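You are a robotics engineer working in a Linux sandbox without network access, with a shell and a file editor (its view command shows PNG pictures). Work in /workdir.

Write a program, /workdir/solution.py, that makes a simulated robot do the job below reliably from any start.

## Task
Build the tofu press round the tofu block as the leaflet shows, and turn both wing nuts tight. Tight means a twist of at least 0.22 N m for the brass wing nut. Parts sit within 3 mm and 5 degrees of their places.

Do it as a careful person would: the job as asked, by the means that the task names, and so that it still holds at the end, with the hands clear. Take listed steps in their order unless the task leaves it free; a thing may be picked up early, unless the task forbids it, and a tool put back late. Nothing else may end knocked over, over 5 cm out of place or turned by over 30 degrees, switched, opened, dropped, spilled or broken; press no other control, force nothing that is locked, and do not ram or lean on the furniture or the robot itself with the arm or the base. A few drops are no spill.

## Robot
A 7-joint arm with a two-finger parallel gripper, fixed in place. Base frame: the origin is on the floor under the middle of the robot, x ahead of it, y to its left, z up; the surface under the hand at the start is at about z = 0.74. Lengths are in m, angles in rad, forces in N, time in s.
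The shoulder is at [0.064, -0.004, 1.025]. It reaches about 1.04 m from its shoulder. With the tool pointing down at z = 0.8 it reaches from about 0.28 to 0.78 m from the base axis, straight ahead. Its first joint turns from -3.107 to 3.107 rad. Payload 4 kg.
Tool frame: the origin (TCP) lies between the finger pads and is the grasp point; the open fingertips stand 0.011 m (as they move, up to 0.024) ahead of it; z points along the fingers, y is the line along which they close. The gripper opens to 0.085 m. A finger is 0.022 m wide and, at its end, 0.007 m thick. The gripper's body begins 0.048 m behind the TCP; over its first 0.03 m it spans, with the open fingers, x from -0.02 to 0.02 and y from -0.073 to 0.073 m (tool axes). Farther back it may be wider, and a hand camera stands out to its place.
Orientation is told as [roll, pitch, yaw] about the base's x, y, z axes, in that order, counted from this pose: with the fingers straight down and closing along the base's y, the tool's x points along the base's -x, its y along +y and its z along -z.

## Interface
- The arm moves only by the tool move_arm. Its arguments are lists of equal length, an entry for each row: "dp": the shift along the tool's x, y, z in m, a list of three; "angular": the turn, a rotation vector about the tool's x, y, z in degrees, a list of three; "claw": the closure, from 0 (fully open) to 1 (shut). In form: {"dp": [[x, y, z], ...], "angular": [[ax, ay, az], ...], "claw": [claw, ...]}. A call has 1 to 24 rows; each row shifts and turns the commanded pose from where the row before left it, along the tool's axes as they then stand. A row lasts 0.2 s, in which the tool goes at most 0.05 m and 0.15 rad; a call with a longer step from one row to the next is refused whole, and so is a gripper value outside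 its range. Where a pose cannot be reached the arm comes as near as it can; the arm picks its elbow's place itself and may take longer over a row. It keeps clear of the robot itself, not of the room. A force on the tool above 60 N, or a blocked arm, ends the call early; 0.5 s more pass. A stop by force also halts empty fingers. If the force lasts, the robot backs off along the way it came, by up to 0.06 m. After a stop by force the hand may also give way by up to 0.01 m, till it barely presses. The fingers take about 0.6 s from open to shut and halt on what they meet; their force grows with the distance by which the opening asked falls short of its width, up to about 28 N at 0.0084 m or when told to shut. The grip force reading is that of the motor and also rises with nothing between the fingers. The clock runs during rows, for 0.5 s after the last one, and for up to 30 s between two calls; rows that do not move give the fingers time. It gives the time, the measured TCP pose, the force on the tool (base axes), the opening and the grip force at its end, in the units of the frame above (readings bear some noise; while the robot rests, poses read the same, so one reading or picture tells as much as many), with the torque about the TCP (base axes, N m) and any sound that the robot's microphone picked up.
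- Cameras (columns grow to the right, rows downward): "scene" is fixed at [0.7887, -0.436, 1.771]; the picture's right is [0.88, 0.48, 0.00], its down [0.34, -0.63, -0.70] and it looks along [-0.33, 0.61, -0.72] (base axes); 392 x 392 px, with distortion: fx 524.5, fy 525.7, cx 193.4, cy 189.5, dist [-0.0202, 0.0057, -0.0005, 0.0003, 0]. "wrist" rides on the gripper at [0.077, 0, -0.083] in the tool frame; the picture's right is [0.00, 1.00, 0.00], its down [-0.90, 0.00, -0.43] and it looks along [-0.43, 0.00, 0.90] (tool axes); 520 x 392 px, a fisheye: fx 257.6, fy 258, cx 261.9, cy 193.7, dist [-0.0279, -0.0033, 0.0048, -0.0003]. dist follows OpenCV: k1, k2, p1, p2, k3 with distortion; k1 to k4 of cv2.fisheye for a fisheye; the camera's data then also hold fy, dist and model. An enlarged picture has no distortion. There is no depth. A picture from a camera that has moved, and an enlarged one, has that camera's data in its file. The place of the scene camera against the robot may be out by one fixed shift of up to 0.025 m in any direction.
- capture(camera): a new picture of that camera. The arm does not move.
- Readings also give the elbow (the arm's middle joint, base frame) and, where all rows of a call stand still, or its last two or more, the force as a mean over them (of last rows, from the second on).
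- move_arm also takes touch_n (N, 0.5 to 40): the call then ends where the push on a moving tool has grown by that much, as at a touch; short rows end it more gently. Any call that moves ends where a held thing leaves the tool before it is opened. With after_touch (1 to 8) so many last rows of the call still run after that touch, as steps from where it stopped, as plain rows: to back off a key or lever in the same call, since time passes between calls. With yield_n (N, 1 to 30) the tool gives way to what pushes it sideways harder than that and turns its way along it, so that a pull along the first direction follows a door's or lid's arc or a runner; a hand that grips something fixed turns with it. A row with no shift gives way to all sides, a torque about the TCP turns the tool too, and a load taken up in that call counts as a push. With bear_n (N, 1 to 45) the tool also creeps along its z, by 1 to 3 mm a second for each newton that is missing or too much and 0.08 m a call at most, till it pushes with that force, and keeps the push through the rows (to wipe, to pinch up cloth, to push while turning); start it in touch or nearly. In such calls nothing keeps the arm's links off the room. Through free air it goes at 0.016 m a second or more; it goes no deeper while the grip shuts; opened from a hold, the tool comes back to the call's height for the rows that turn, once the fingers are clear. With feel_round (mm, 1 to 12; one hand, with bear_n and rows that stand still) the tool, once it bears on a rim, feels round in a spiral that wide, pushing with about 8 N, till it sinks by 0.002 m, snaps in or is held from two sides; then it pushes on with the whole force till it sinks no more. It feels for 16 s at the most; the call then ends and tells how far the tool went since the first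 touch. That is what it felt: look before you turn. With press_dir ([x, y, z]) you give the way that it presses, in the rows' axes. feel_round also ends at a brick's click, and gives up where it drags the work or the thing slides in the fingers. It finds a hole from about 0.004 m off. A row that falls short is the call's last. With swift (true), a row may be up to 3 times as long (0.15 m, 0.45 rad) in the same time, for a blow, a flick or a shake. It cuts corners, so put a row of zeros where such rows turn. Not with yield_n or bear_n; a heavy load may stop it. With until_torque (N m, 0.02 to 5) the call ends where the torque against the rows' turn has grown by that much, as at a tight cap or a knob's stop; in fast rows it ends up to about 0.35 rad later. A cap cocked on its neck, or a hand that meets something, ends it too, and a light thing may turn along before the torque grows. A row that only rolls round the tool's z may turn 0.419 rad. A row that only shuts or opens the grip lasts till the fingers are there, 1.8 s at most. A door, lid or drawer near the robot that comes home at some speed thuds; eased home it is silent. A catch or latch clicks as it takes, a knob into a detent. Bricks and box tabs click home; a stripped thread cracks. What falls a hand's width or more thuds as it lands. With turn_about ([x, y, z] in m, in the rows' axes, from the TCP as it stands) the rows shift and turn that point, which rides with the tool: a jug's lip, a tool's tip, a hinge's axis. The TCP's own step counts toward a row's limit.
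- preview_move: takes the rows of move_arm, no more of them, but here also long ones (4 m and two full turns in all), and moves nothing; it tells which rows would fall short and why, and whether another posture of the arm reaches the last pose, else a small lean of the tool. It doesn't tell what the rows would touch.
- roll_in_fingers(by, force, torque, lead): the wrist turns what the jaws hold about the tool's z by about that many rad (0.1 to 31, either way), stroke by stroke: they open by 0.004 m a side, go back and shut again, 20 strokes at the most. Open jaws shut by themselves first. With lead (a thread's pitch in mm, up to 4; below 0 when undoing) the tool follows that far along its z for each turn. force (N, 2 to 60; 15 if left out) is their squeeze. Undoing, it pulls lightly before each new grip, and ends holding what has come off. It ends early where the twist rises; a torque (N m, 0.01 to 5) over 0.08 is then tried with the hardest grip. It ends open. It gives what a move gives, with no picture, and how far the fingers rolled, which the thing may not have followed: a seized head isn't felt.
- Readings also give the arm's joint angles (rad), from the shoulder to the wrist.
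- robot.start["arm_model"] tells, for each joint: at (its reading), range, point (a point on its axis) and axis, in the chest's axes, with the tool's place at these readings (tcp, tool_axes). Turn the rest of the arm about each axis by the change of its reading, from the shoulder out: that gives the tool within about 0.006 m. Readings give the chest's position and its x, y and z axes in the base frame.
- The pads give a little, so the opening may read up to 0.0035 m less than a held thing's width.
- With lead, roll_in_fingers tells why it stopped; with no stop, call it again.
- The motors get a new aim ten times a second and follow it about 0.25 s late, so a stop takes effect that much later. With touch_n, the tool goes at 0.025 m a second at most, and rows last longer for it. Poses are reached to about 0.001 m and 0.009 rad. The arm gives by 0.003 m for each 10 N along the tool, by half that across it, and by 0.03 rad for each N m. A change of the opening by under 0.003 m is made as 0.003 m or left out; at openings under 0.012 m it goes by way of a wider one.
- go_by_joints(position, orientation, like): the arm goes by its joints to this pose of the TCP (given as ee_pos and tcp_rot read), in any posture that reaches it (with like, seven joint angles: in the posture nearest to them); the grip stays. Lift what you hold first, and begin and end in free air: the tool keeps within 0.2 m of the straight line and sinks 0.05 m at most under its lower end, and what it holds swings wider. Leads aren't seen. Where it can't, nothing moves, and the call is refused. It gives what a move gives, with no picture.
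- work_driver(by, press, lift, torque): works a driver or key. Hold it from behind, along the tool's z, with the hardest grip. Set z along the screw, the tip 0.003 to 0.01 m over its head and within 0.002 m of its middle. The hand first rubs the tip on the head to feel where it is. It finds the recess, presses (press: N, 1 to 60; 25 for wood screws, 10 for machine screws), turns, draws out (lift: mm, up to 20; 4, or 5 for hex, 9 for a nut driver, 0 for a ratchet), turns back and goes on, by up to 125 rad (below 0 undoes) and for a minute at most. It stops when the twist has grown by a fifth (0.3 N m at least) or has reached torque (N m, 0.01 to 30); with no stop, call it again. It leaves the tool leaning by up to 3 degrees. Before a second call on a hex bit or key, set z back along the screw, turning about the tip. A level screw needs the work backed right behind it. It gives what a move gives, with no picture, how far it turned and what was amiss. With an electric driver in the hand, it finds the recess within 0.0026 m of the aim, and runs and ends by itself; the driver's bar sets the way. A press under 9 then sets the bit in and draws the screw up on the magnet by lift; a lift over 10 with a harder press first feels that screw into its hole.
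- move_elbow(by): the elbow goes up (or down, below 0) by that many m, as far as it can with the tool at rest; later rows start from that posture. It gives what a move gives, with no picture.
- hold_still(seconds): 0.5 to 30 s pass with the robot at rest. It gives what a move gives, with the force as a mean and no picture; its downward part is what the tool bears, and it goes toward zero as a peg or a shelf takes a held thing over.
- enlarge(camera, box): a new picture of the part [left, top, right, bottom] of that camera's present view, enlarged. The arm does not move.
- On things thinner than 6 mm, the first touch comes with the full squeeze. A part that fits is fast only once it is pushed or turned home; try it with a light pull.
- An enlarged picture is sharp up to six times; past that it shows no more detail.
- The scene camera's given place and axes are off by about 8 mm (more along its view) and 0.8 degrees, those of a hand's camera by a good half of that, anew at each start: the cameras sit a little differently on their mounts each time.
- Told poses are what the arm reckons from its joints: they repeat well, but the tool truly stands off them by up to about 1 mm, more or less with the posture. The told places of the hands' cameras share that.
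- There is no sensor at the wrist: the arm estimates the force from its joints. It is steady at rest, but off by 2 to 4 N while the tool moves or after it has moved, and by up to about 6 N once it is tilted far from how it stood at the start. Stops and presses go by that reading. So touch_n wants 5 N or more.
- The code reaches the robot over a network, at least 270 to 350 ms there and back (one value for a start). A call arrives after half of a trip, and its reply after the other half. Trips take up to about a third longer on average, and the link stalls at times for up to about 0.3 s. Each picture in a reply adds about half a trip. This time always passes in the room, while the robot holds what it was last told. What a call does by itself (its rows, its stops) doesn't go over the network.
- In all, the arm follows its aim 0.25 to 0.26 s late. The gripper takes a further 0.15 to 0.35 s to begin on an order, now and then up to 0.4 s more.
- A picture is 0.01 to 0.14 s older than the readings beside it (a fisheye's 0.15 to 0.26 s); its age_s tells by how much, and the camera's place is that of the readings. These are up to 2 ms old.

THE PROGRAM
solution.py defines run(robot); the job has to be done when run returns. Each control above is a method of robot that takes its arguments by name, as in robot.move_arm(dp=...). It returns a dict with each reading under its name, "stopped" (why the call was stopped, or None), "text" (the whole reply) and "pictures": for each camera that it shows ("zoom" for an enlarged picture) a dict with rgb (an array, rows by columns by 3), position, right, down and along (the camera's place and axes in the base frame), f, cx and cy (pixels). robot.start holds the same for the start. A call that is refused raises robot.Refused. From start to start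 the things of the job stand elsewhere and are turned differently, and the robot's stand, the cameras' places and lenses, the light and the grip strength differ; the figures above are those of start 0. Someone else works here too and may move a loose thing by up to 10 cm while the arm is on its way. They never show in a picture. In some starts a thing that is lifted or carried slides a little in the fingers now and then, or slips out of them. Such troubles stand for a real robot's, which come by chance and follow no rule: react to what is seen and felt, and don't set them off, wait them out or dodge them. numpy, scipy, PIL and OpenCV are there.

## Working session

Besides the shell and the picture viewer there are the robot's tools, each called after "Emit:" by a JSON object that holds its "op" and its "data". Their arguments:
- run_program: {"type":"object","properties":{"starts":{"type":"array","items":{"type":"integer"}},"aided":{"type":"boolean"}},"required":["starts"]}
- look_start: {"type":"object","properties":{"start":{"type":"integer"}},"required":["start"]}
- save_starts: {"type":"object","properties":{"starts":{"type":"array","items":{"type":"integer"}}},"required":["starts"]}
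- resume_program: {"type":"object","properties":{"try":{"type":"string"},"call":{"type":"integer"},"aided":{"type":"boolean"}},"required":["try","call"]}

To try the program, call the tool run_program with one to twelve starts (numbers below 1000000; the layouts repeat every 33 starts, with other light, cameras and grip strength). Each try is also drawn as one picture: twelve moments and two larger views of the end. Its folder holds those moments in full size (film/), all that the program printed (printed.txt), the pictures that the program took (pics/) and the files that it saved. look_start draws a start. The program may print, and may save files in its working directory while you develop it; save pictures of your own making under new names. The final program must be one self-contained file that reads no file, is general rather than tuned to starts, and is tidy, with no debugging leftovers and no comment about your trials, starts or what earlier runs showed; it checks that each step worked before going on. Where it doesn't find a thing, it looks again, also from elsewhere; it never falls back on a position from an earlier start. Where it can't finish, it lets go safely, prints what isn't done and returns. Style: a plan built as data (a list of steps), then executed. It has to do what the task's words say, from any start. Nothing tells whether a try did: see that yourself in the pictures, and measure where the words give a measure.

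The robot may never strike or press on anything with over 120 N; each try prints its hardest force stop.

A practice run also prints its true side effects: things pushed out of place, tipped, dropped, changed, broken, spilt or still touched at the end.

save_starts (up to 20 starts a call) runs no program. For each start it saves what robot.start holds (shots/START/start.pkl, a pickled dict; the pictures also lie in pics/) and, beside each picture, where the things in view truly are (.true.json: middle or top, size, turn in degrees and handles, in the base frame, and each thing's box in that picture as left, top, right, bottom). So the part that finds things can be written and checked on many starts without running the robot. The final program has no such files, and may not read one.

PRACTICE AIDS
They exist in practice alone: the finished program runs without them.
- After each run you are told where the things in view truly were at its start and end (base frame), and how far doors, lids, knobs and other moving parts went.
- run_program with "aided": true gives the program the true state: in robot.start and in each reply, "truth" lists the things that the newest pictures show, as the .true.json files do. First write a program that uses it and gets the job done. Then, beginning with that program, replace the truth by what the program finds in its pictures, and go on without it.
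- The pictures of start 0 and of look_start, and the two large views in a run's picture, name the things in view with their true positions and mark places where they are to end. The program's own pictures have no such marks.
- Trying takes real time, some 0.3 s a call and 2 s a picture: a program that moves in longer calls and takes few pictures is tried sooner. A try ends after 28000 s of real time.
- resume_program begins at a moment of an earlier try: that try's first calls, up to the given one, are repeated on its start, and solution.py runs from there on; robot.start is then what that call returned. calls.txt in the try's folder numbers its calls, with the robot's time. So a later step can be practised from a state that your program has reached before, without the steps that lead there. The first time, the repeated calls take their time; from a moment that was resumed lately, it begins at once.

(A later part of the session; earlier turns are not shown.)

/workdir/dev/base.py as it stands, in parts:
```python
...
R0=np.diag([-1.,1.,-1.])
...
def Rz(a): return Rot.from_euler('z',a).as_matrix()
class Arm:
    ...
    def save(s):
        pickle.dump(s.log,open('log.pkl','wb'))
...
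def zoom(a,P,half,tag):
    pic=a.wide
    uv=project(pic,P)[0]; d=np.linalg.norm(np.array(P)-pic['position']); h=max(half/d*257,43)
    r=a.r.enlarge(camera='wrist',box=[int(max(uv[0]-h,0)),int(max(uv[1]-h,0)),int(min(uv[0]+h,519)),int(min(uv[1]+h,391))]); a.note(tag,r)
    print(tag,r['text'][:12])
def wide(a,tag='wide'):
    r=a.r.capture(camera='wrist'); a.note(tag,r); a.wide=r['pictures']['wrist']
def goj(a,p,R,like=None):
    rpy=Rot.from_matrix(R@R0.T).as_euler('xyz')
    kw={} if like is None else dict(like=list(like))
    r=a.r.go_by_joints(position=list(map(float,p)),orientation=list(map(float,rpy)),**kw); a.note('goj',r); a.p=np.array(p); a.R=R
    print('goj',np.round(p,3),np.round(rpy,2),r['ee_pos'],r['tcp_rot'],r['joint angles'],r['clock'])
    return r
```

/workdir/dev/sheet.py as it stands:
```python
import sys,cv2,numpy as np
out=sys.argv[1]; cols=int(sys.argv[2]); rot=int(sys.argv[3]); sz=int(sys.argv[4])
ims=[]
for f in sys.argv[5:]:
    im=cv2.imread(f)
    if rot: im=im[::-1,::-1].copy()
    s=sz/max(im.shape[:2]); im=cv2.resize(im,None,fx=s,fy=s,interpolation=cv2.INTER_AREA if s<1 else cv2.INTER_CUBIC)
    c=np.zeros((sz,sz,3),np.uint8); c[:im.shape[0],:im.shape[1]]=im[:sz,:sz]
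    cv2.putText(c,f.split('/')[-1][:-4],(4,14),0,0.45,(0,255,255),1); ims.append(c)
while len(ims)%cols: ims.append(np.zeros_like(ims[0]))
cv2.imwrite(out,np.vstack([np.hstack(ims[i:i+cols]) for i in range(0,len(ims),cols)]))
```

View /workdir/out/a.png

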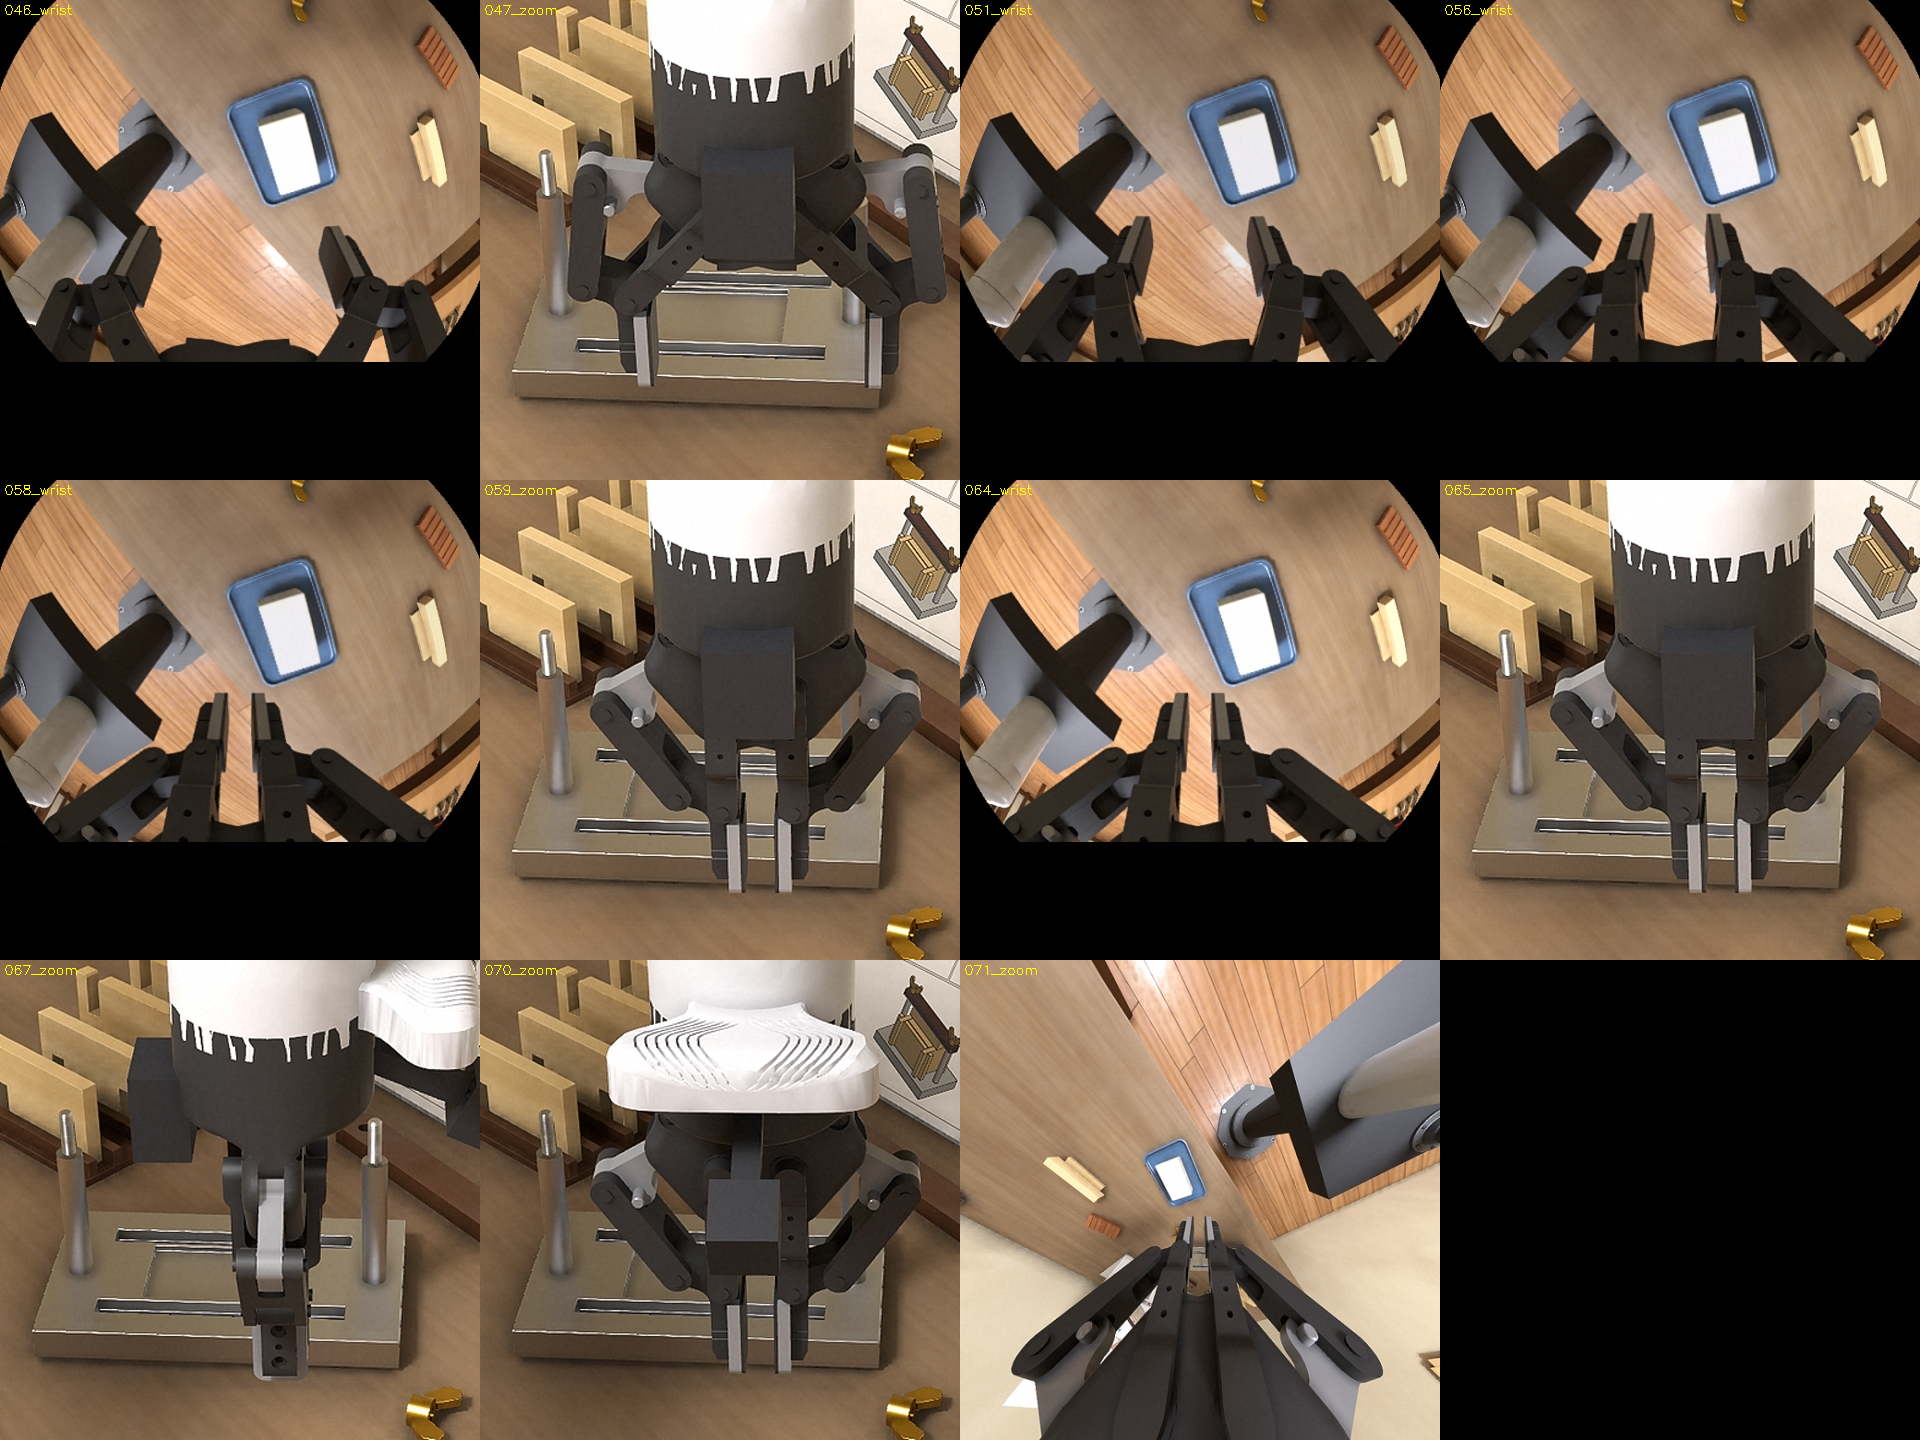

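```bash
cd /workdir; cat dev/base.py > solution.py; cat >> solution.py <<'E'
def run(robot):
    a=Arm(robot)
    T={t['name']:t for t in robot.start['truth']}
    def show(tag,r): print(tag,r['ee_pos'],r['tcp_rot'],'F',r['wrist_force'],r['opening'],r['gripper_force'],r['clock'],r['stopped'])
    def mv(dp=(0,0,0),ang=(0,0,0),claw=0,n=1,**kw):
        r=robot.move_arm(dp=[list(dp)]*n,angular=[list(ang)]*n,claw=[claw]*n,**kw); show(f'{dp} {ang} {claw}',r); return r
    t=T['firm tofu block']; y=np.radians(t['yaw'])
    p=np.array([t['centre'][0],t['centre'][1],0.86]); R=Rz(y)@R0
    r=goj(a,p,R)
    for i in range(1,6):
        r=robot.go_by_joints(position=list(p+[0.0003*i,0,0]),orientation=[0,0,y+0.002*i],like=r['joint angles']); show('goj',r)
    for i in range(4,-1,-1):
        r=robot.go_by_joints(position=list(p+[0.0003*i,0,0]),orientation=[0,0,y+0.002*i],like=r['joint angles']); show('goj',r)
    for i in range(3): mv((0.0003,0,0),(0,0,0.1),touch_n=10)
    for i in range(3): mv((-0.0003,0,0),(0,0,-0.1),yield_n=20)
    mv((0,0,0.04),n=2)
    for w in (0.057,0.052,0.057,0.051,0.057,0.0505,0.057,0.050,0.057,0.049,0.057,0.048,0.057,0.046):
        r=mv(claw=1-w/0.085,n=1)
        if w<0.055:
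            r=robot.hold_still(seconds=0.5); show('   w=%.4f'%w,r)
            if 'sound' in r['text']: print(r['text'])
    mv((0,0,-0.02),claw=1-w/0.085,n=2);r=robot.hold_still(seconds=1); show('held',r); print(r['text'])
    wide(a); zoom(a,p-[0,0,0.04],0.06,'t')
    mv((0,0,0.02),claw=1-w/0.085,n=2); mv(); mv((0,0,-0.04),n=2); wide(a); zoom(a,p-[0,0,0.085],0.06,'t')
    a.save()
E
```

```text
(no output)
```

Emit:
{"op": "run_program", "data": {"starts": [7], "aided": true}}

```text
start 7: the program ran to its end; ended at 62 s after 48 calls; force stops 0; side effects: none; picture: runs/008_start7/film.png
truly, at the start (base frame, m): steel press bed middle [0.556, 0.208, 0.805], turned 140.0 degrees; slatted drain board middle [0.75, -0.112, 0.747], turned -73.0 degrees; firm tofu block middle [0.462, -0.091, 0.765], turned -108.0 degrees; long side board middle [0.654, 0.456, 0.78], turned -79.0 degrees; long side board middle [0.703, 0.465, 0.78], turned -79.0 degrees; short end board middle [0.555, 0.437, 0.776], turned -79.0 degrees; short end board middle [0.604, 0.446, 0.776], turned -79.0 degrees; press lid middle [0.661, -0.234, 0.755], turned 90.0 degrees; dark cross bar middle [0.732, 0.216, 0.747], turned 90.0 degrees; brass wing nut middle [0.583, 0.045, 0.749], turned 35.0 degrees; brass wing nut middle [0.452, 0.556, 0.749], turned 165.0 degrees
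truly, at the end (base frame, m): steel press bed middle [0.556, 0.208, 0.805], turned 140.0 degrees; slatted drain board middle [0.75, -0.112, 0.747], turned -73.0 degrees; firm tofu block middle [0.463, -0.092, 0.765], turned -108.0 degrees; long side board middle [0.654, 0.456, 0.78], turned -79.0 degrees; long side board middle [0.703, 0.465, 0.78], turned -79.0 degrees; short end board middle [0.555, 0.437, 0.776], turned -79.0 degrees; short end board middle [0.604, 0.446, 0.776], turned -79.0 degrees; press lid middle [0.661, -0.234, 0.755], turned 90.0 degrees; dark cross bar middle [0.732, 0.216, 0.747], turned 90.0 degrees; brass wing nut middle [0.583, 0.045, 0.749], turned 35.0 degrees; brass wing nut middle [0.452, 0.556, 0.749], turned 165.0 degrees; blue tofu dish middle [0.462, -0.091, 0.745], turned -105.0 degrees
) 0.4117647058823529 [0.4623, -0.0908, 0.7799] [-0.003, -0.003, -1.885] F [0.1, 0.4, 0.6] 0.05 1.3 37.2 None
   w=0.0500 [0.4623, -0.0908, 0.7799] [-0.003, -0.003, -1.885] F [0.1, 0.3, 0.7] 0.05 0.9 38.6 None
(0, 0, 0) (0, 0, 0) 0.3294117647058824 [0.4623, -0.0908, 0.7799] [-0.003, -0.003, -1.885] F [-0.1, 0.4, 0.4] 0.0569 0.0 40.0 None
(0, 0, 0) (0, 0, 0) 0.42352941176470593 [0.4624, -0.0908, 0.7801] [-0.003, -0.003, -1.887] F [0.1, 0.4, 0.9] 0.0481 2.3 41.5 None
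   w=0.0490 [0.4624, -0.0908, 0.7801] [-0.003, -0.003, -1.887] F [0.3, 0.3, 0.7] 0.0481 2.5 42.9 None
(0, 0, 0) (0, 0, 0) 0.3294117647058824 [0.4623, -0.0908, 0.7801] [-0.003, -0.003, -1.887] F [0.1, 0.4, 0.5] 0.0572 0.0 44.4 None
(0, 0, 0) (0, 0, 0) 0.43529411764705883 [0.462, -0.0909, 0.78] [-0.002, -0.003, -1.887] F [0.7, 0.0, -0.5] 0.0484 2.5 46.5 stopped in row 1: the held thing left the tool; the commanded pose is now the measured one
   w=0.0480 [0.462, -0.0909, 0.7801] [-0.002, -0.003, -1.887] F [0.4, -0.2, -0.8] 0.0484 1.1 47.8 None
(0, 0, 0) (0, 0, 0) 0.3294117647058824 [0.462, -0.0909, 0.7801] [-0.002, -0.003, -1.887] F [0.4, 0.1, -0.4] 0.0572 0.0 49.3 None
(0, 0, 0) (0, 0, 0) 0.45882352941176474 [0.4621, -0.0909, 0.7795] [-0.002, -0.003, -1.887] F [1.1, 0.3, -0.2] 0.0464 1.4 51.4 stopped in row 1: the held thing left the tool; the commanded pose is now the measured one
   w=0.0460 [0.4621, -0.0909, 0.7795] [-0.002, -0.003, -1.887] F [0.9, 0.3, 0.6] 0.0464 1.4 52.8 None
(0, 0, -0.02) (0, 0, 0) 0.45882352941176474 [0.4617, -0.091, 0.8193] [-0.002, -0.002, -1.887] F [0.1, -0.1, -2.7] 0.0464 1.5 54.0 None
held [0.4618, -0.0911, 0.8189] [-0.002, -0.003, -1.887] F [0.0, -0.1, -2.7] 0.0464 1.5 55.9 None
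clock: 55.9
ee_pos: [0.4618, -0.0911, 0.8189]
tcp_rot: [-0.002, -0.003, -1.887]
wrist_force: [0.0, -0.1, -2.7]
mean force: [0.03, -0.14, -2.68]
wrist_torque: [0.08, 0.18, -0.05]
opening: 0.0464
gripper_force: 1.5
joint angles: [0.14, 0.602, 0.518, 1.953, -0.443, 0.703, 1.904]
elbow: [0.2991, 0.0271, 1.3699]
chest position: [-0.0002, 0.0001, 1.0248]
chest axes: [[1.0, 0.0, 0.0], [0.0, 1.0, 0.0], [0.0, 0.0, 1.0]]
t 1.24 times; 
(0, 0, 0.02) (0, 0, 0) 0.45882352941176474 [0.4627, -0.0914, 0.7821] [0.0, -0.002, -1.887] F [0.9, -0.7, 5.1] 0.0472 4.3 58.2 None
(0, 0, 0) (0, 0, 0) 0 [0.4621, -0.0909, 0.7799] [0.002, -0.002, -1.887] F [1.1, -0.7, 0.3] 0.0851 0.0 59.8 None
(0, 0, -0.04) (0, 0, 0) 0 [0.4615, -0.0909, 0.8598] [0.004, -0.002, -1.887] F [0.0, 0.3, 0.0] 0.0851 0.1 61.1 None
t 2.86 times;
```

```bash
cd /workdir; D=$(ls -d runs/*start7 | tail -1); cut -c1-170 $D/printed.txt | head -32; python3 dev/sheet.py out/a.png 4 0 400 $(ls $D/pics/*.png | tail -n +3)
```

```text
goj [ 0.462 -0.091  0.86 ] [ 0.    0.   -1.88] [0.4613, -0.0918, 0.8594] [-0.003, -0.003, -1.887] [0.192, 0.531, 0.592, 1.913, -0.393, 0.819, 1.866] 3.2
goj [0.4619, -0.0908, 0.8602] [-0.002, -0.003, -1.885] F [0.2, 0.3, -0.4] 0.0851 0.1 4.3 None
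goj [0.4618, -0.0908, 0.8602] [-0.002, -0.003, -1.885] F [0.2, 0.5, -0.3] 0.0851 0.0 5.3 None
goj [0.4631, -0.0909, 0.8603] [-0.002, -0.003, -1.885] F [0.8, -0.4, -1.2] 0.0851 0.1 6.4 None
goj [0.4628, -0.0913, 0.8603] [-0.002, -0.003, -1.876] F [1.0, -0.1, -0.8] 0.0851 0.1 7.4 None
goj [0.4634, -0.0904, 0.8603] [-0.002, -0.003, -1.876] F [1.2, -0.4, -0.5] 0.0851 0.0 8.5 None
goj [0.4633, -0.0905, 0.8603] [-0.002, -0.003, -1.876] F [1.2, -0.4, -0.4] 0.0851 0.1 9.6 None
goj [0.4634, -0.0905, 0.8603] [-0.002, -0.003, -1.876] F [1.3, -0.4, -0.4] 0.0851 0.0 10.6 None
goj [0.4627, -0.0914, 0.8603] [-0.002, -0.003, -1.878] F [1.1, 0.2, -0.4] 0.0851 0.1 11.7 None
goj [0.4623, -0.0907, 0.8608] [-0.002, -0.004, -1.885] F [1.1, -0.2, -0.7] 0.0851 0.0 12.8 None
goj [0.4623, -0.091, 0.8605] [-0.002, -0.004, -1.885] F [1.2, -0.3, -0.5] 0.0851 0.1 13.9 None
(0.0003, 0, 0) (0, 0, 0.1) 0 [0.4624, -0.091, 0.8606] [-0.002, -0.004, -1.885] F [1.2, -0.2, -0.6] 0.0851 0.0 15.0 None
(0.0003, 0, 0) (0, 0, 0.1) 0 [0.4624, -0.091, 0.8606] [-0.002, -0.004, -1.885] F [1.3, -0.3, -0.5] 0.0851 0.1 16.0 None
(0.0003, 0, 0) (0, 0, 0.1) 0 [0.4621, -0.09, 0.8602] [-0.002, -0.004, -1.885] F [0.5, -0.3, 0.0] 0.0851 0.0 17.1 None
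(-0.0003, 0, 0) (0, 0, -0.1) 0 [0.4621, -0.09, 0.8602] [-0.002, -0.004, -1.885] F [0.6, -0.4, 0.0] 0.0851 0.0 18.2 None
(-0.0003, 0, 0) (0, 0, -0.1) 0 [0.4622, -0.0913, 0.8603] [-0.002, -0.004, -1.885] F [0.9, -0.9, -0.3] 0.0851 0.1 19.2 None
(-0.0003, 0, 0) (0, 0, -0.1) 0 [0.4622, -0.0913, 0.8602] [-0.002, -0.004, -1.885] F [0.8, -0.9, -0.2] 0.0851 0.0 20.3 None
(0, 0, 0.04) (0, 0, 0) 0 [0.4623, -0.0908, 0.7794] [-0.005, -0.003, -1.885] F [0.0, 0.5, 0.3] 0.0851 0.0 21.5 None
(0, 0, 0) (0, 0, 0) 0.3294117647058824 [0.4623, -0.091, 0.7799] [-0.002, -0.003, -1.887] F [-0.1, 0.5, 0.5] 0.0572 0.1 23.0 None
(0, 0, 0) (0, 0, 0) 0.3882352941176471 [0.4621, -0.0909, 0.7799] [-0.003, -0.003, -1.885] F [-0.4, 0.5, 0.6] 0.0524 0.3 24.4 None
   w=0.0520 [0.4622, -0.0909, 0.7799] [-0.003, -0.003, -1.887] F [-0.6, 0.7, 0.4] 0.0524 0.1 25.8 None
(0, 0, 0) (0, 0, 0) 0.3294117647058824 [0.4622, -0.0909, 0.7799] [-0.003, -0.003, -1.887] F [0.0, 0.4, 0.4] 0.0572 0.1 27.3 None
(0, 0, 0) (0, 0, 0) 0.40000000000000013 [0.4622, -0.0909, 0.7799] [-0.003, -0.003, -1.885] F [0.0, 0.4, 0.4] 0.0517 0.4 28.7 None
   w=0.0510 [0.4622, -0.0909, 0.7799] [-0.003, -0.003, -1.885] F [0.0, 0.4, 0.3] 0.0517 0.4 30.1 None
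(0, 0, 0) (0, 0, 0) 0.3294117647058824 [0.4622, -0.0909, 0.7799] [-0.003, -0.003, -1.887] F [-0.1, 0.4, 0.5] 0.0576 0.1 31.5 None
(0, 0, 0) (0, 0, 0) 0.40588235294117647 [0.4622, -0.0909, 0.7799] [-0.003, -0.003, -1.885] F [0.0, 0.3, 0.5] 0.0508 1.2 33.0 None
   w=0.0505 [0.4622, -0.0909, 0.7799] [-0.003, -0.003, -1.885] F [0.0, 0.5, 0.4] 0.0508 0.5 34.3 None
(0, 0, 0) (0, 0, 0) 0.3294117647058824 [0.4622, -0.0909, 0.7799] [-0.003, -0.003, -1.885] F [0.0, 0.4, 0.3] 0.0576 0.0 35.7 None
(0, 0, 0) (0, 0, 0) 0.4117647058823529 [0.4623, -0.0908, 0.7799] [-0.003, -0.003, -1.885] F [0.1, 0.4, 0.6] 0.05 1.3 37.2 None
   w=0.0500 [0.4623, -0.0908, 0.7799] [-0.003, -0.003, -1.885] F [0.1, 0.3, 0.7] 0.05 0.9 38.6 None
(0, 0, 0) (0, 0, 0) 0.3294117647058824 [0.4623, -0.0908, 0.7799] [-0.003, -0.003, -1.885] F [-0.1, 0.4, 0.4] 0.0569 0.0 40.0 None
(0, 0, 0) (0, 0, 0) 0.42352941176470593 [0.4624, -0.0908, 0.7801] [-0.003, -0.003, -1.887] F [0.1, 0.4, 0.9] 0.0481 2.3 41.5 None
```

View /workdir/out/a.png

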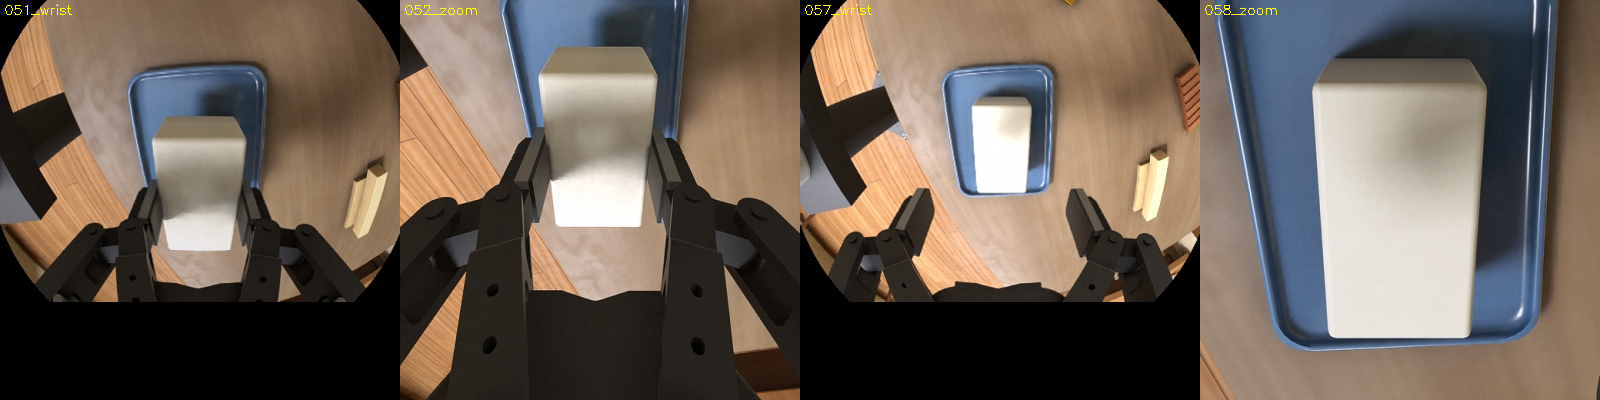

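```bash
cd /workdir; cat dev/base.py > solution.py; cat >> solution.py <<'E'
def run(robot):
    a=Arm(robot)
    T={t['name']:t for t in robot.start['truth']}
    def show(tag,r): print(tag,r['ee_pos'],r['tcp_rot'],'F',r['wrist_force'],r['opening'],r['gripper_force'],r['clock'],r['stopped'],[ (t['centre'],t['tilt'],t['size']) for t in r.get('truth',[]) if 'tofu b' in t['name']])
    def mv(dp=(0,0,0),ang=(0,0,0),claw=0,n=1,**kw):
        r=robot.move_arm(dp=[list(dp)]*n,angular=[list(ang)]*n,claw=[claw]*n,**kw); show(f'{dp} {claw:.3f}',r); return r
    t=T['firm tofu block']; y=np.radians(t['yaw'])
    w={-108:0.044,-120:0.040,-95:0.035,-99:0.020,-117:0.047}[int(t['yaw'])]
    p=np.array([t['centre'][0],t['centre'][1],0.86]); R=Rz(y)@R0
    r=goj(a,p,R)
    mv((0,0,0.044),n=2,claw=1-0.066/0.085)
    mv(claw=1-0.057/0.085)
    c=1-w/0.085
    mv(claw=c); show('h',robot.hold_still(seconds=1));show('cap',robot.capture(camera='wrist'))
    mv((0,0,-0.01),claw=c,n=5);show('cap',robot.capture(camera='wrist'))
    mv((0.03,0,0),claw=c,n=4);mv((-0.03,0,0),claw=c,n=4);show('h',robot.hold_still(seconds=10));show('cap',robot.capture(camera='wrist'))
    mv((0,0,0.01),claw=c,n=5); mv(); mv((0,0,-0.04),n=2); wide(a); zoom(a,p-[0,0,0.085],0.06,'t')
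E
```

```text
(no output)
```

Emit:
{"op": "run_program", "data": {"starts": [6,7,2,3,4], "aided": true}}

```text
start 6: the program crashed; ended at 19 s after 6 calls; force stops 0; side effects: tp tofu is still touched; picture: runs/009_start6/film.png
truly, at the start (base frame, m): steel press bed middle [0.473, 0.082, 0.805], turned -84.0 degrees; slatted drain board middle [0.639, 0.156, 0.747], turned 147.0 degrees; firm tofu block middle [0.408, -0.16, 0.765], turned -117.0 degrees; long side board middle [0.562, 0.329, 0.78], turned -99.0 degrees; long side board middle [0.612, 0.321, 0.78], turned -99.0 degrees; short end board middle [0.464, 0.345, 0.776], turned -99.0 degrees; short end board middle [0.513, 0.337, 0.776], turned -99.0 degrees; press lid middle [0.49, -0.417, 0.755], turned -92.0 degrees; dark cross bar middle [0.666, -0.321, 0.747], turned 146.0 degrees; brass wing nut middle [0.332, 0.092, 0.749], turned 101.0 degrees; brass wing nut middle [0.318, 0.329, 0.749], turned -97.0 degrees; blue tofu dish middle [0.408, -0.16, 0.745], turned -114.0 degrees
truly, at the end (base frame, m): steel press bed middle [0.473, 0.082, 0.805], turned -84.0 degrees; slatted drain board middle [0.639, 0.156, 0.747], turned 147.0 degrees; firm tofu block middle [0.408, -0.16, 0.765], turned -117.0 degrees; long side board middle [0.612, 0.321, 0.78], turned -99.0 degrees; short end board middle [0.464, 0.345, 0.776], turned -99.0 degrees; press lid middle [0.49, -0.417, 0.755], turned -92.0 degrees; dark cross bar middle [0.666, -0.321, 0.747], turned 146.0 degrees; brass wing nut middle [0.332, 0.092, 0.749], turned 101.0 degrees; brass wing nut middle [0.318, 0.329, 0.749], turned -97.0 degrees; blue tofu dish middle [0.408, -0.16, 0.745], turned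 -114.0 degrees
goj [ 0.408 -0.16   0.86 ] [ 0.    0.   -2.04] [0.4077, -0.1604, 0.8602] [-0.002, 0.0, -2.042] [-1.08, 0.641, -0.948, 1.969, 0.675, 0.887, 0.871] 10.6
(0, 0, 0.044) 0.224 [0.4077, -0.1595, 0.7722] [-0.002, 0.0, -2.042] F [-0.9, -0.9, 0.1] 0.0664 0.1 12.3 None [([0.408, -0.16, 0.765], 0, [0.088, 0.052, 0.04])]
(0, 0, 0) 0.329 [0.4077, -0.1596, 0.7723] [0.0, 0.0, -2.042] F [-0.9, -0.9, 0.1] 0.0572 0.1 13.8 None [([0.408, -0.16, 0.765], 0, [0.088, 0.052, 0.04])]
(0, 0, 0) 0.447 [0.4078, -0.1597, 0.7718] [-0.002, 0.0, -2.042] F [-0.4, -1.4, -0.4] 0.0476 2.2 16.0 stopped in row 1: the held thing left the tool; the commanded pose is now the measured one [([0.408, -0.16, 0.765], 0, [0.088, 0.052, 0.04])]
h [0.4078, -0.1597, 0.7719] [-0.002, 0.0, -2.042] F [-0.6, -1.2, -1.0] 0.0476 2.3 17.9 None [([0.408, -0.16, 0.765], 0, [0.088, 0.052, 0.04])]
Traceback (most recent call last):
  File "solution.py", line 69, in run
    mv(claw=c); show('h',robot.hold_still(seconds=1));show('cap',robot.capture(camera='wrist'))
                                                      ~~~~^^^^^^^^^^^^^^^^^^^^^^^^^^^^^^^^^^^^^
  File "solution.py", line 59, in show
    def show(tag,r): print(tag,r['ee_pos'],r['tcp_rot'],'F',r['wrist_force'],r['opening'],r['gripper_force'],r['clock'],r['stopped'],[ (t['centre'],t['tilt'],t['size']) for t in r.get('truth',[]) if 'tofu b' in t['name']])
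                               ~^^^^^^^^^^
KeyError: 'ee_pos'

start 7: the program crashed; ended at 11 s after 6 calls; force stops 0; side effects: tp tofu is still touched; picture: runs/009_start7/film.png
truly, at the start (base frame, m): steel press bed middle [0.556, 0.208, 0.805], turned 140.0 degrees; slatted drain board middle [0.75, -0.112, 0.747], turned -73.0 degrees; firm tofu block middle [0.462, -0.091, 0.765], turned -108.0 degrees; long side board middle [0.654, 0.456, 0.78], turned -79.0 degrees; long side board middle [0.703, 0.465, 0.78], turned -79.0 degrees; short end board middle [0.555, 0.437, 0.776], turned -79.0 degrees; short end board middle [0.604, 0.446, 0.776], turned -79.0 degrees; press lid middle [0.661, -0.234, 0.755], turned 90.0 degrees; dark cross bar middle [0.732, 0.216, 0.747], turned 90.0 degrees; brass wing nut middle [0.583, 0.045, 0.749], turned 35.0 degrees; brass wing nut middle [0.452, 0.556, 0.749], turned 165.0 degrees
truly, at the end (base frame, m): steel press bed middle [0.556, 0.208, 0.805], turned 140.0 degrees; slatted drain board middle [0.75, -0.112, 0.747], turned -73.0 degrees; firm tofu block middle [0.462, -0.091, 0.765], turned -108.0 degrees; long side board middle [0.654, 0.456, 0.78], turned -79.0 degrees; long side board middle [0.703, 0.465, 0.78], turned -79.0 degrees; short end board middle [0.555, 0.437, 0.776], turned -79.0 degrees; short end board middle [0.604, 0.446, 0.776], turned -79.0 degrees; press lid middle [0.661, -0.234, 0.755], turned 90.0 degrees; dark cross bar middle [0.732, 0.216, 0.747], turned 90.0 degrees; brass wing nut middle [0.583, 0.045, 0.749], turned 35.0 degrees; brass wing nut middle [0.452, 0.556, 0.749], turned 165.0 degrees; blue tofu dish middle [0.462, -0.091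, 0.745], turned -105.0 degrees
goj [ 0.462 -0.091  0.86 ] [ 0.    0.   -1.88] [0.4613, -0.0918, 0.8594] [-0.003, -0.003, -1.887] [0.192, 0.531, 0.592, 1.913, -0.393, 0.819, 1.866] 3.2
(0, 0, 0.044) 0.224 [0.4616, -0.0908, 0.7721] [-0.002, -0.003, -1.885] F [0.2, 0.2, 0.2] 0.0664 0.1 5.0 None [([0.462, -0.091, 0.765], 0, [0.088, 0.052, 0.04])]
(0, 0, 0) 0.329 [0.4617, -0.0908, 0.7723] [-0.002, -0.003, -1.885] F [0.0, 0.1, 0.1] 0.0572 0.1 6.4 None [([0.462, -0.091, 0.765], 0, [0.088, 0.052, 0.04])]
(0, 0, 0) 0.482 [0.4619, -0.091, 0.7718] [-0.002, -0.003, -1.885] F [0.2, 0.1, 0.6] 0.0448 2.9 8.7 stopped in row 1: the held thing left the tool; the commanded pose is now the measured one [([0.462, -0.091, 0.765], 0, [0.088, 0.052, 0.04])]
h [0.4619, -0.091, 0.7718] [-0.002, -0.003, -1.885] F [0.0, 0.1, 0.8] 0.0448 1.6 10.6 None [([0.462, -0.091, 0.765], 0, [0.088, 0.052, 0.04])]
Traceback (most recent call last):
  File "solution.py", line 69, in run
    mv(claw=c); show('h',robot.hold_still(seconds=1));show('cap',robot.capture(camera='wrist'))
                                                      ~~~~^^^^^^^^^^^^^^^^^^^^^^^^^^^^^^^^^^^^^
  File "solution.py", line 59, in show
    def show(tag,r): print(tag,r['ee_pos'],r['tcp_rot'],'F',r['wrist_force'],r['opening'],r['gripper_force'],r['clock'],r['stopped'],[ (t['centre'],t['tilt'],t['size']) for t in r.get('truth',[]) if 'tofu b' in t['name']])
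                               ~^^^^^^^^^^
KeyError: 'ee_pos'

start 2: the program crashed; ended at 12 s after 6 calls; force stops 0; side effects: tp tofu is still touched; picture: runs/009_start2/film.png
truly, at the start (base frame, m): steel press bed middle [0.417, 0.099, 0.805], turned 116.0 degrees; slatted drain board middle [0.601, 0.104, 0.747], turned -107.0 degrees; firm tofu block middle [0.411, -0.133, 0.765], turned -120.0 degrees; long side board middle [0.57, 0.385, 0.78], turned -124.0 degrees; long side board middle [0.612, 0.357, 0.78], turned -124.0 degrees; short end board middle [0.487, 0.441, 0.776], turned -124.0 degrees; short end board middle [0.529, 0.413, 0.776], turned -124.0 degrees; press lid middle [0.357, -0.296, 0.755], turned -29.0 degrees; dark cross bar middle [0.591, -0.147, 0.747], turned 80.0 degrees; brass wing nut middle [0.348, 0.27, 0.749], turned -104.0 degrees; brass wing nut middle [0.301, 0.436, 0.749], turned 60.0 degrees; blue tofu dish middle [0.411, -0.133, 0.745], turned -117.0 degrees; leaflet middle [0.794, 0.058, 0.873], turned -91.0 degrees; board rack middle [0.549, 0.399, 0.749], turned -124.0 degrees
truly, at the end (base frame, m): steel press bed middle [0.417, 0.099, 0.805], turned 116.0 degrees; slatted drain board middle [0.601, 0.104, 0.747], turned -107.0 degrees; firm tofu block middle [0.412, -0.133, 0.765], turned -120.0 degrees; long side board middle [0.57, 0.385, 0.78], turned -124.0 degrees; long side board middle [0.612, 0.357, 0.78], turned -124.0 degrees; short end board middle [0.487, 0.441, 0.776], turned -124.0 degrees; short end board middle [0.529, 0.413, 0.776], turned -124.0 degrees; press lid middle [0.357, -0.296, 0.755], turned -29.0 degrees; dark cross bar middle [0.591, -0.147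, 0.747], turned 80.0 degrees; brass wing nut middle [0.348, 0.27, 0.749], turned -104.0 degrees; brass wing nut middle [0.301, 0.436, 0.749], turned 60.0 degrees; blue tofu dish middle [0.412, -0.133, 0.745], turned -117.0 degrees; leaflet middle [0.794, 0.058, 0.873], turned -91.0 degrees
goj [ 0.411 -0.133  0.86 ] [ 0.    0.   -2.09] [0.4113, -0.1333, 0.8604] [0.002, 0.002, -2.096] [-0.408, 0.421, -0.054, 2.018, 0.031, 0.702, 1.382] 4.0
(0, 0, 0.044) 0.224 [0.4107, -0.1332, 0.772] [0.002, 0.002, -2.094] F [-0.4, 0.7, 0.1] 0.066 0.0 5.7 None [([0.411, -0.133, 0.765], 0, [0.088, 0.052, 0.04])]
(0, 0, 0) 0.329 [0.4107, -0.1331, 0.7719] [0.002, 0.002, -2.094] F [-0.5, 0.7, 0.1] 0.0571 0.0 7.0 None [([0.411, -0.133, 0.765], 0, [0.088, 0.052, 0.04])]
(0, 0, 0) 0.529 [0.411, -0.1333, 0.7725] [0.002, 0.002, -2.094] F [0.3, 0.5, 3.1] 0.0424 10.1 9.2 None [([0.412, -0.133, 0.765], 0, [0.088, 0.052, 0.04])]
h [0.411, -0.1333, 0.7725] [0.002, 0.002, -2.094] F [0.5, 0.4, 3.0] 0.0424 9.9 10.9 None [([0.412, -0.133, 0.765], 0, [0.088, 0.052, 0.04])]
Traceback (most recent call last):
  File "solution.py", line 69, in run
    mv(claw=c); show('h',robot.hold_still(seconds=1));show('cap',robot.capture(camera='wrist'))
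                                                      ~~~~^^^^^^^^^^^^^^^^^^^^^^^^^^^^^^^^^^^^^
  File "solution.py", line 59, in show
    def show(tag,r): print(tag,r['ee_pos'],r['tcp_rot'],'F',r['wrist_force'],r['opening'],r['gripper_force'],r['clock'],r['stopped'],[ (t['centre'],t['tilt'],t['size']) for t in r.get('truth',[]) if 'tofu b' in t['name']])
                               ~^^^^^^^^^^
KeyError: 'ee_pos'

start 3: the program crashed; ended at 10 s after 6 calls; force stops 0; side effects: tp tofu is still touched; picture: runs/009_start3/film.png
truly, at the start (base frame, m): steel press bed middle [0.446, 0.227, 0.805], turned -2.0 degrees; slatted drain board middle [0.477, -0.12, 0.747], turned -148.0 degrees; firm tofu block middle [0.46, 0.048, 0.765], turned -95.0 degrees; long side board middle [0.534, 0.419, 0.78], turned -77.0 degrees; long side board middle [0.583, 0.43, 0.78], turned -77.0 degrees; short end board middle [0.437, 0.398, 0.776], turned -77.0 degrees; short end board middle [0.485, 0.408, 0.776], turned -77.0 degrees; press lid middle [0.742, -0.002, 0.755], turned -108.0 degrees; dark cross bar middle [0.618, 0.15, 0.747], turned 88.0 degrees; brass wing nut middle [0.32, 0.121, 0.749], turned -44.0 degrees; brass wing nut middle [0.372, 0.366, 0.749], turned 79.0 degrees; blue tofu dish middle [0.46, 0.048, 0.745], turned -92.0 degrees; board rack middle [0.51, 0.414, 0.749], turned -77.0 degrees; leaflet middle [0.759, 0.309, 0.873], turned -90.0 degrees
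truly, at the end (base frame, m): steel press bed middle [0.446, 0.227, 0.805], turned -2.0 degrees; slatted drain board middle [0.477, -0.12, 0.747], turned -148.0 degrees; firm tofu block middle [0.46, 0.048, 0.765], turned -95.0 degrees; long side board middle [0.534, 0.419, 0.78], turned -77.0 degrees; long side board middle [0.583, 0.43, 0.78], turned -77.0 degrees; short end board middle [0.437, 0.398, 0.776], turned -77.0 degrees; short end board middle [0.485, 0.408, 0.776], turned -77.0 degrees; press lid middle [0.742, -0.002, 0.755], turned -108.0 degrees; dark cross bar middle [0.618, 0.15, 0.747], turned 88.0 degrees; brass wing nut middle [0.32, 0.121, 0.749], turned -44.0 degrees; brass wing nut middle [0.372, 0.366, 0.749], turned 79.0 degrees; blue tofu dish middle [0.46, 0.048, 0.745], turned -92.0 degrees; board rack middle [0.51, 0.414, 0.749], turned -77.0 degrees; leaflet middle [0.759, 0.309, 0.873], turned -90.0 degrees
goj [0.46  0.048 0.86 ] [ 0.    0.   -1.66] [0.4598, 0.0483, 0.8599] [-0.002, -0.004, -1.656] [0.152, 0.468, 0.045, 1.927, -0.026, 0.75, 1.393] 3.9
(0, 0, 0.044) 0.224 [0.4597, 0.0477, 0.7718] [0.0, 0.0, -1.657] F [0.9, 0.0, 0.3] 0.066 0.0 5.2 None [([0.46, 0.048, 0.765], 0, [0.088, 0.052, 0.04])]
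(0, 0, 0) 0.329 [0.4597, 0.0476, 0.772] [0.0, 0.0, -1.657] F [0.7, 0.1, 0.2] 0.0572 0.1 6.7 None [([0.46, 0.048, 0.765], 0, [0.088, 0.052, 0.04])]
(0, 0, 0) 0.588 [0.4601, 0.0476, 0.7729] [0.002, 0.0, -1.657] F [0.6, -0.2, 2.0] 0.04 12.7 8.1 None [([0.46, 0.048, 0.765], 0, [0.088, 0.052, 0.04])]
h [0.46, 0.0477, 0.773] [0.002, 0.0, -1.655] F [-0.2, 0.2, 3.4] 0.0396 12.7 9.9 None [([0.46, 0.048, 0.765], 0, [0.088, 0.052, 0.04])]
Traceback (most recent call last):
  File "solution.py", line 69, in run
    mv(claw=c); show('h',robot.hold_still(seconds=1));show('cap',robot.capture(camera='wrist'))
                                                      ~~~~^^^^^^^^^^^^^^^^^^^^^^^^^^^^^^^^^^^^^
  File "solution.py", line 59, in show
    def show(tag,r): print(tag,r['ee_pos'],r['tcp_rot'],'F',r['wrist_force'],r['opening'],r['gripper_force'],r['clock'],r['stopped'],[ (t['centre'],t['tilt'],t['size']) for t in r.get('truth',[]) if 'tofu b' in t['name']])
                               ~^^^^^^^^^^
KeyError: 'ee_pos'

start 4: the program crashed; ended at 11 s after 6 calls; force stops 0; side effects: tp tofu is still touched; picture: runs/009_start4/film.png
truly, at the start (base frame, m): steel press bed middle [0.466, 0.148, 0.805], turned -102.0 degrees; slatted drain board middle [0.32, 0.054, 0.747], turned 180.0 degrees; firm tofu block middle [0.299, -0.092, 0.765], turned -99.0 degrees; long side board middle [0.508, 0.377, 0.78], turned -107.0 degrees; long side board middle [0.556, 0.362, 0.78], turned -107.0 degrees; short end board middle [0.412, 0.406, 0.776], turned -107.0 degrees; short end board middle [0.46, 0.391, 0.776], turned -107.0 degrees; press lid middle [0.464, -0.095, 0.755], turned -100.0 degrees; dark cross bar middle [0.595, -0.139, 0.747], turned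 -98.0 degrees; brass wing nut middle [0.429, 0.598, 0.749], turned 68.0 degrees; brass wing nut middle [0.283, 0.145, 0.749], turned 0.0 degrees; board rack middle [0.484, 0.384, 0.749], turned -107.0 degrees
truly, at the end (base frame, m): steel press bed middle [0.466, 0.148, 0.805], turned -102.0 degrees; slatted drain board middle [0.32, 0.054, 0.747], turned 180.0 degrees; firm tofu block middle [0.3, -0.092, 0.765], turned -99.0 degrees; long side board middle [0.508, 0.377, 0.78], turned -107.0 degrees; long side board middle [0.556, 0.362, 0.78], turned -107.0 degrees; short end board middle [0.412, 0.406, 0.776], turned -107.0 degrees; short end board middle [0.46, 0.391, 0.776], turned -107.0 degrees; press lid middle [0.464, -0.095, 0.755], turned -100.0 degrees; dark cross bar middle [0.595, -0.139, 0.747], turned -98.0 degrees; brass wing nut middle [0.429, 0.598, 0.749], turned 68.0 degrees; blue tofu dish middle [0.3, -0.092, 0.745], turned -96.0 degrees
goj [ 0.299 -0.092  0.86 ] [ 0.    0.   -1.73] [0.2992, -0.0926, 0.8599] [0.002, 0.002, -1.73] [-0.429, 0.216, -0.061, 2.367, 0.019, 0.559, 1.766] 3.8
(0, 0, 0.044) 0.224 [0.2983, -0.0917, 0.7723] [0.0, 0.002, -1.728] F [1.6, -0.3, 0.4] 0.066 0.0 5.5 None [([0.299, -0.092, 0.765], 0, [0.088, 0.052, 0.04])]
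(0, 0, 0) 0.329 [0.2984, -0.0918, 0.7724] [0.002, 0.002, -1.728] F [1.7, -0.7, 0.7] 0.0571 0.0 7.0 None [([0.299, -0.092, 0.765], 0, [0.088, 0.052, 0.04])]
(0, 0, 0) 0.765 [0.2986, -0.0919, 0.7735] [0.0, 0.002, -1.728] F [0.0, -0.8, 2.4] 0.0364 21.7 8.4 None [([0.3, -0.092, 0.765], 0, [0.088, 0.052, 0.04])]
h [0.2989, -0.0919, 0.7738] [0.0, 0.0, -1.728] F [-0.3, -1.3, 6.4] 0.0299 21.5 10.3 None [([0.3, -0.092, 0.765], 0, [0.088, 0.052, 0.04])]
Traceback (most recent call last):
  File "solution.py", line 69, in run
    mv(claw=c); show('h',robot.hold_still(seconds=1));show('cap',robot.capture(camera='wrist'))
                                                      ~~~~^^^^^^^^^^^^^^^^^^^^^^^^^^^^^^^^^^^^^
  File "solution.py", line 59, in show
    def show(tag,r): print(tag,r['ee_pos'],r['tcp_rot'],'F',r['wrist_force'],r['opening'],r['gripper_force'],r['clock'],r['stopped'],[ (t['centre'],t['tilt'],t['size']) for t in r.get('truth',[]) if 'tofu b' in t['name']])
                               ~^^^^^^^^^^
KeyError: 'ee_pos'
```

```bash
cd /workdir; for D in $(ls -d runs/* | tail -5); do echo $D; cut -c1-220 $D/printed.txt | sed -n '4,6p;8p;12,13p'; done; python3 dev/sheet.py out/a.png 5 0 300 $(for D in $(ls -d runs/* | tail -5); do ls $D/pics/*zoom.png; done)
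```

```text
runs/009_start2
(0, 0, 0) 0.529 [0.411, -0.1333, 0.7725] [0.002, 0.002, -2.094] F [0.3, 0.5, 3.1] 0.0424 10.1 9.2 None [([0.412, -0.133, 0.765], 0, [0.088, 0.052, 0.04])]
h [0.411, -0.1333, 0.7725] [0.002, 0.002, -2.094] F [0.5, 0.4, 3.0] 0.0424 9.9 10.9 None [([0.412, -0.133, 0.765], 0, [0.088, 0.052, 0.04])]
Traceback (most recent call last):
runs/009_start3
(0, 0, 0) 0.588 [0.4601, 0.0476, 0.7729] [0.002, 0.0, -1.657] F [0.6, -0.2, 2.0] 0.04 12.7 8.1 None [([0.46, 0.048, 0.765], 0, [0.088, 0.052, 0.04])]
h [0.46, 0.0477, 0.773] [0.002, 0.0, -1.655] F [-0.2, 0.2, 3.4] 0.0396 12.7 9.9 None [([0.46, 0.048, 0.765], 0, [0.088, 0.052, 0.04])]
Traceback (most recent call last):
runs/009_start4
(0, 0, 0) 0.765 [0.2986, -0.0919, 0.7735] [0.0, 0.002, -1.728] F [0.0, -0.8, 2.4] 0.0364 21.7 8.4 None [([0.3, -0.092, 0.765], 0, [0.088, 0.052, 0.04])]
h [0.2989, -0.0919, 0.7738] [0.0, 0.0, -1.728] F [-0.3, -1.3, 6.4] 0.0299 21.5 10.3 None [([0.3, -0.092, 0.765], 0, [0.088, 0.052, 0.04])]
Traceback (most recent call last):
runs/009_start6
(0, 0, 0) 0.447 [0.4078, -0.1597, 0.7718] [-0.002, 0.0, -2.042] F [-0.4, -1.4, -0.4] 0.0476 2.2 16.0 stopped in row 1: the held thing left the tool; the commanded pose is now the measured one [([0.408, -0.16, 0.765], 0, 
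h [0.4078, -0.1597, 0.7719] [-0.002, 0.0, -2.042] F [-0.6, -1.2, -1.0] 0.0476 2.3 17.9 None [([0.408, -0.16, 0.765], 0, [0.088, 0.052, 0.04])]
Traceback (most recent call last):
runs/009_start7
(0, 0, 0) 0.482 [0.4619, -0.091, 0.7718] [-0.002, -0.003, -1.885] F [0.2, 0.1, 0.6] 0.0448 2.9 8.7 stopped in row 1: the held thing left the tool; the commanded pose is now the measured one [([0.462, -0.091, 0.765], 0, [
h [0.4619, -0.091, 0.7718] [-0.002, -0.003, -1.885] F [0.0, 0.1, 0.8] 0.0448 1.6 10.6 None [([0.462, -0.091, 0.765], 0, [0.088, 0.052, 0.04])]
Traceback (most recent call last):
ls: cannot access 'runs/009_start3/pics/*zoom.png': No such file or directory
ls: cannot access 'runs/009_start4/pics/*zoom.png': No such file or directory
ls: cannot access 'runs/009_start6/pics/*zoom.png': No such file or directory
ls: cannot access 'runs/009_start7/pics/*zoom.png': No such file or directory
Traceback (most recent call last):
  File "/workdir/dev/sheet.py", line 11, in <module>
    cv2.imwrite(out,np.vstack([np.hstack(ims[i:i+cols]) for i in range(0,len(ims),cols)]))
                    ~~~~~~~~~^^^^^^^^^^^^^^^^^^^^^^^^^^^^^^^^^^^^^^^^^^^^^^^^^^^^^^^^^^^^
ValueError: need at least one array to concatenate
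```

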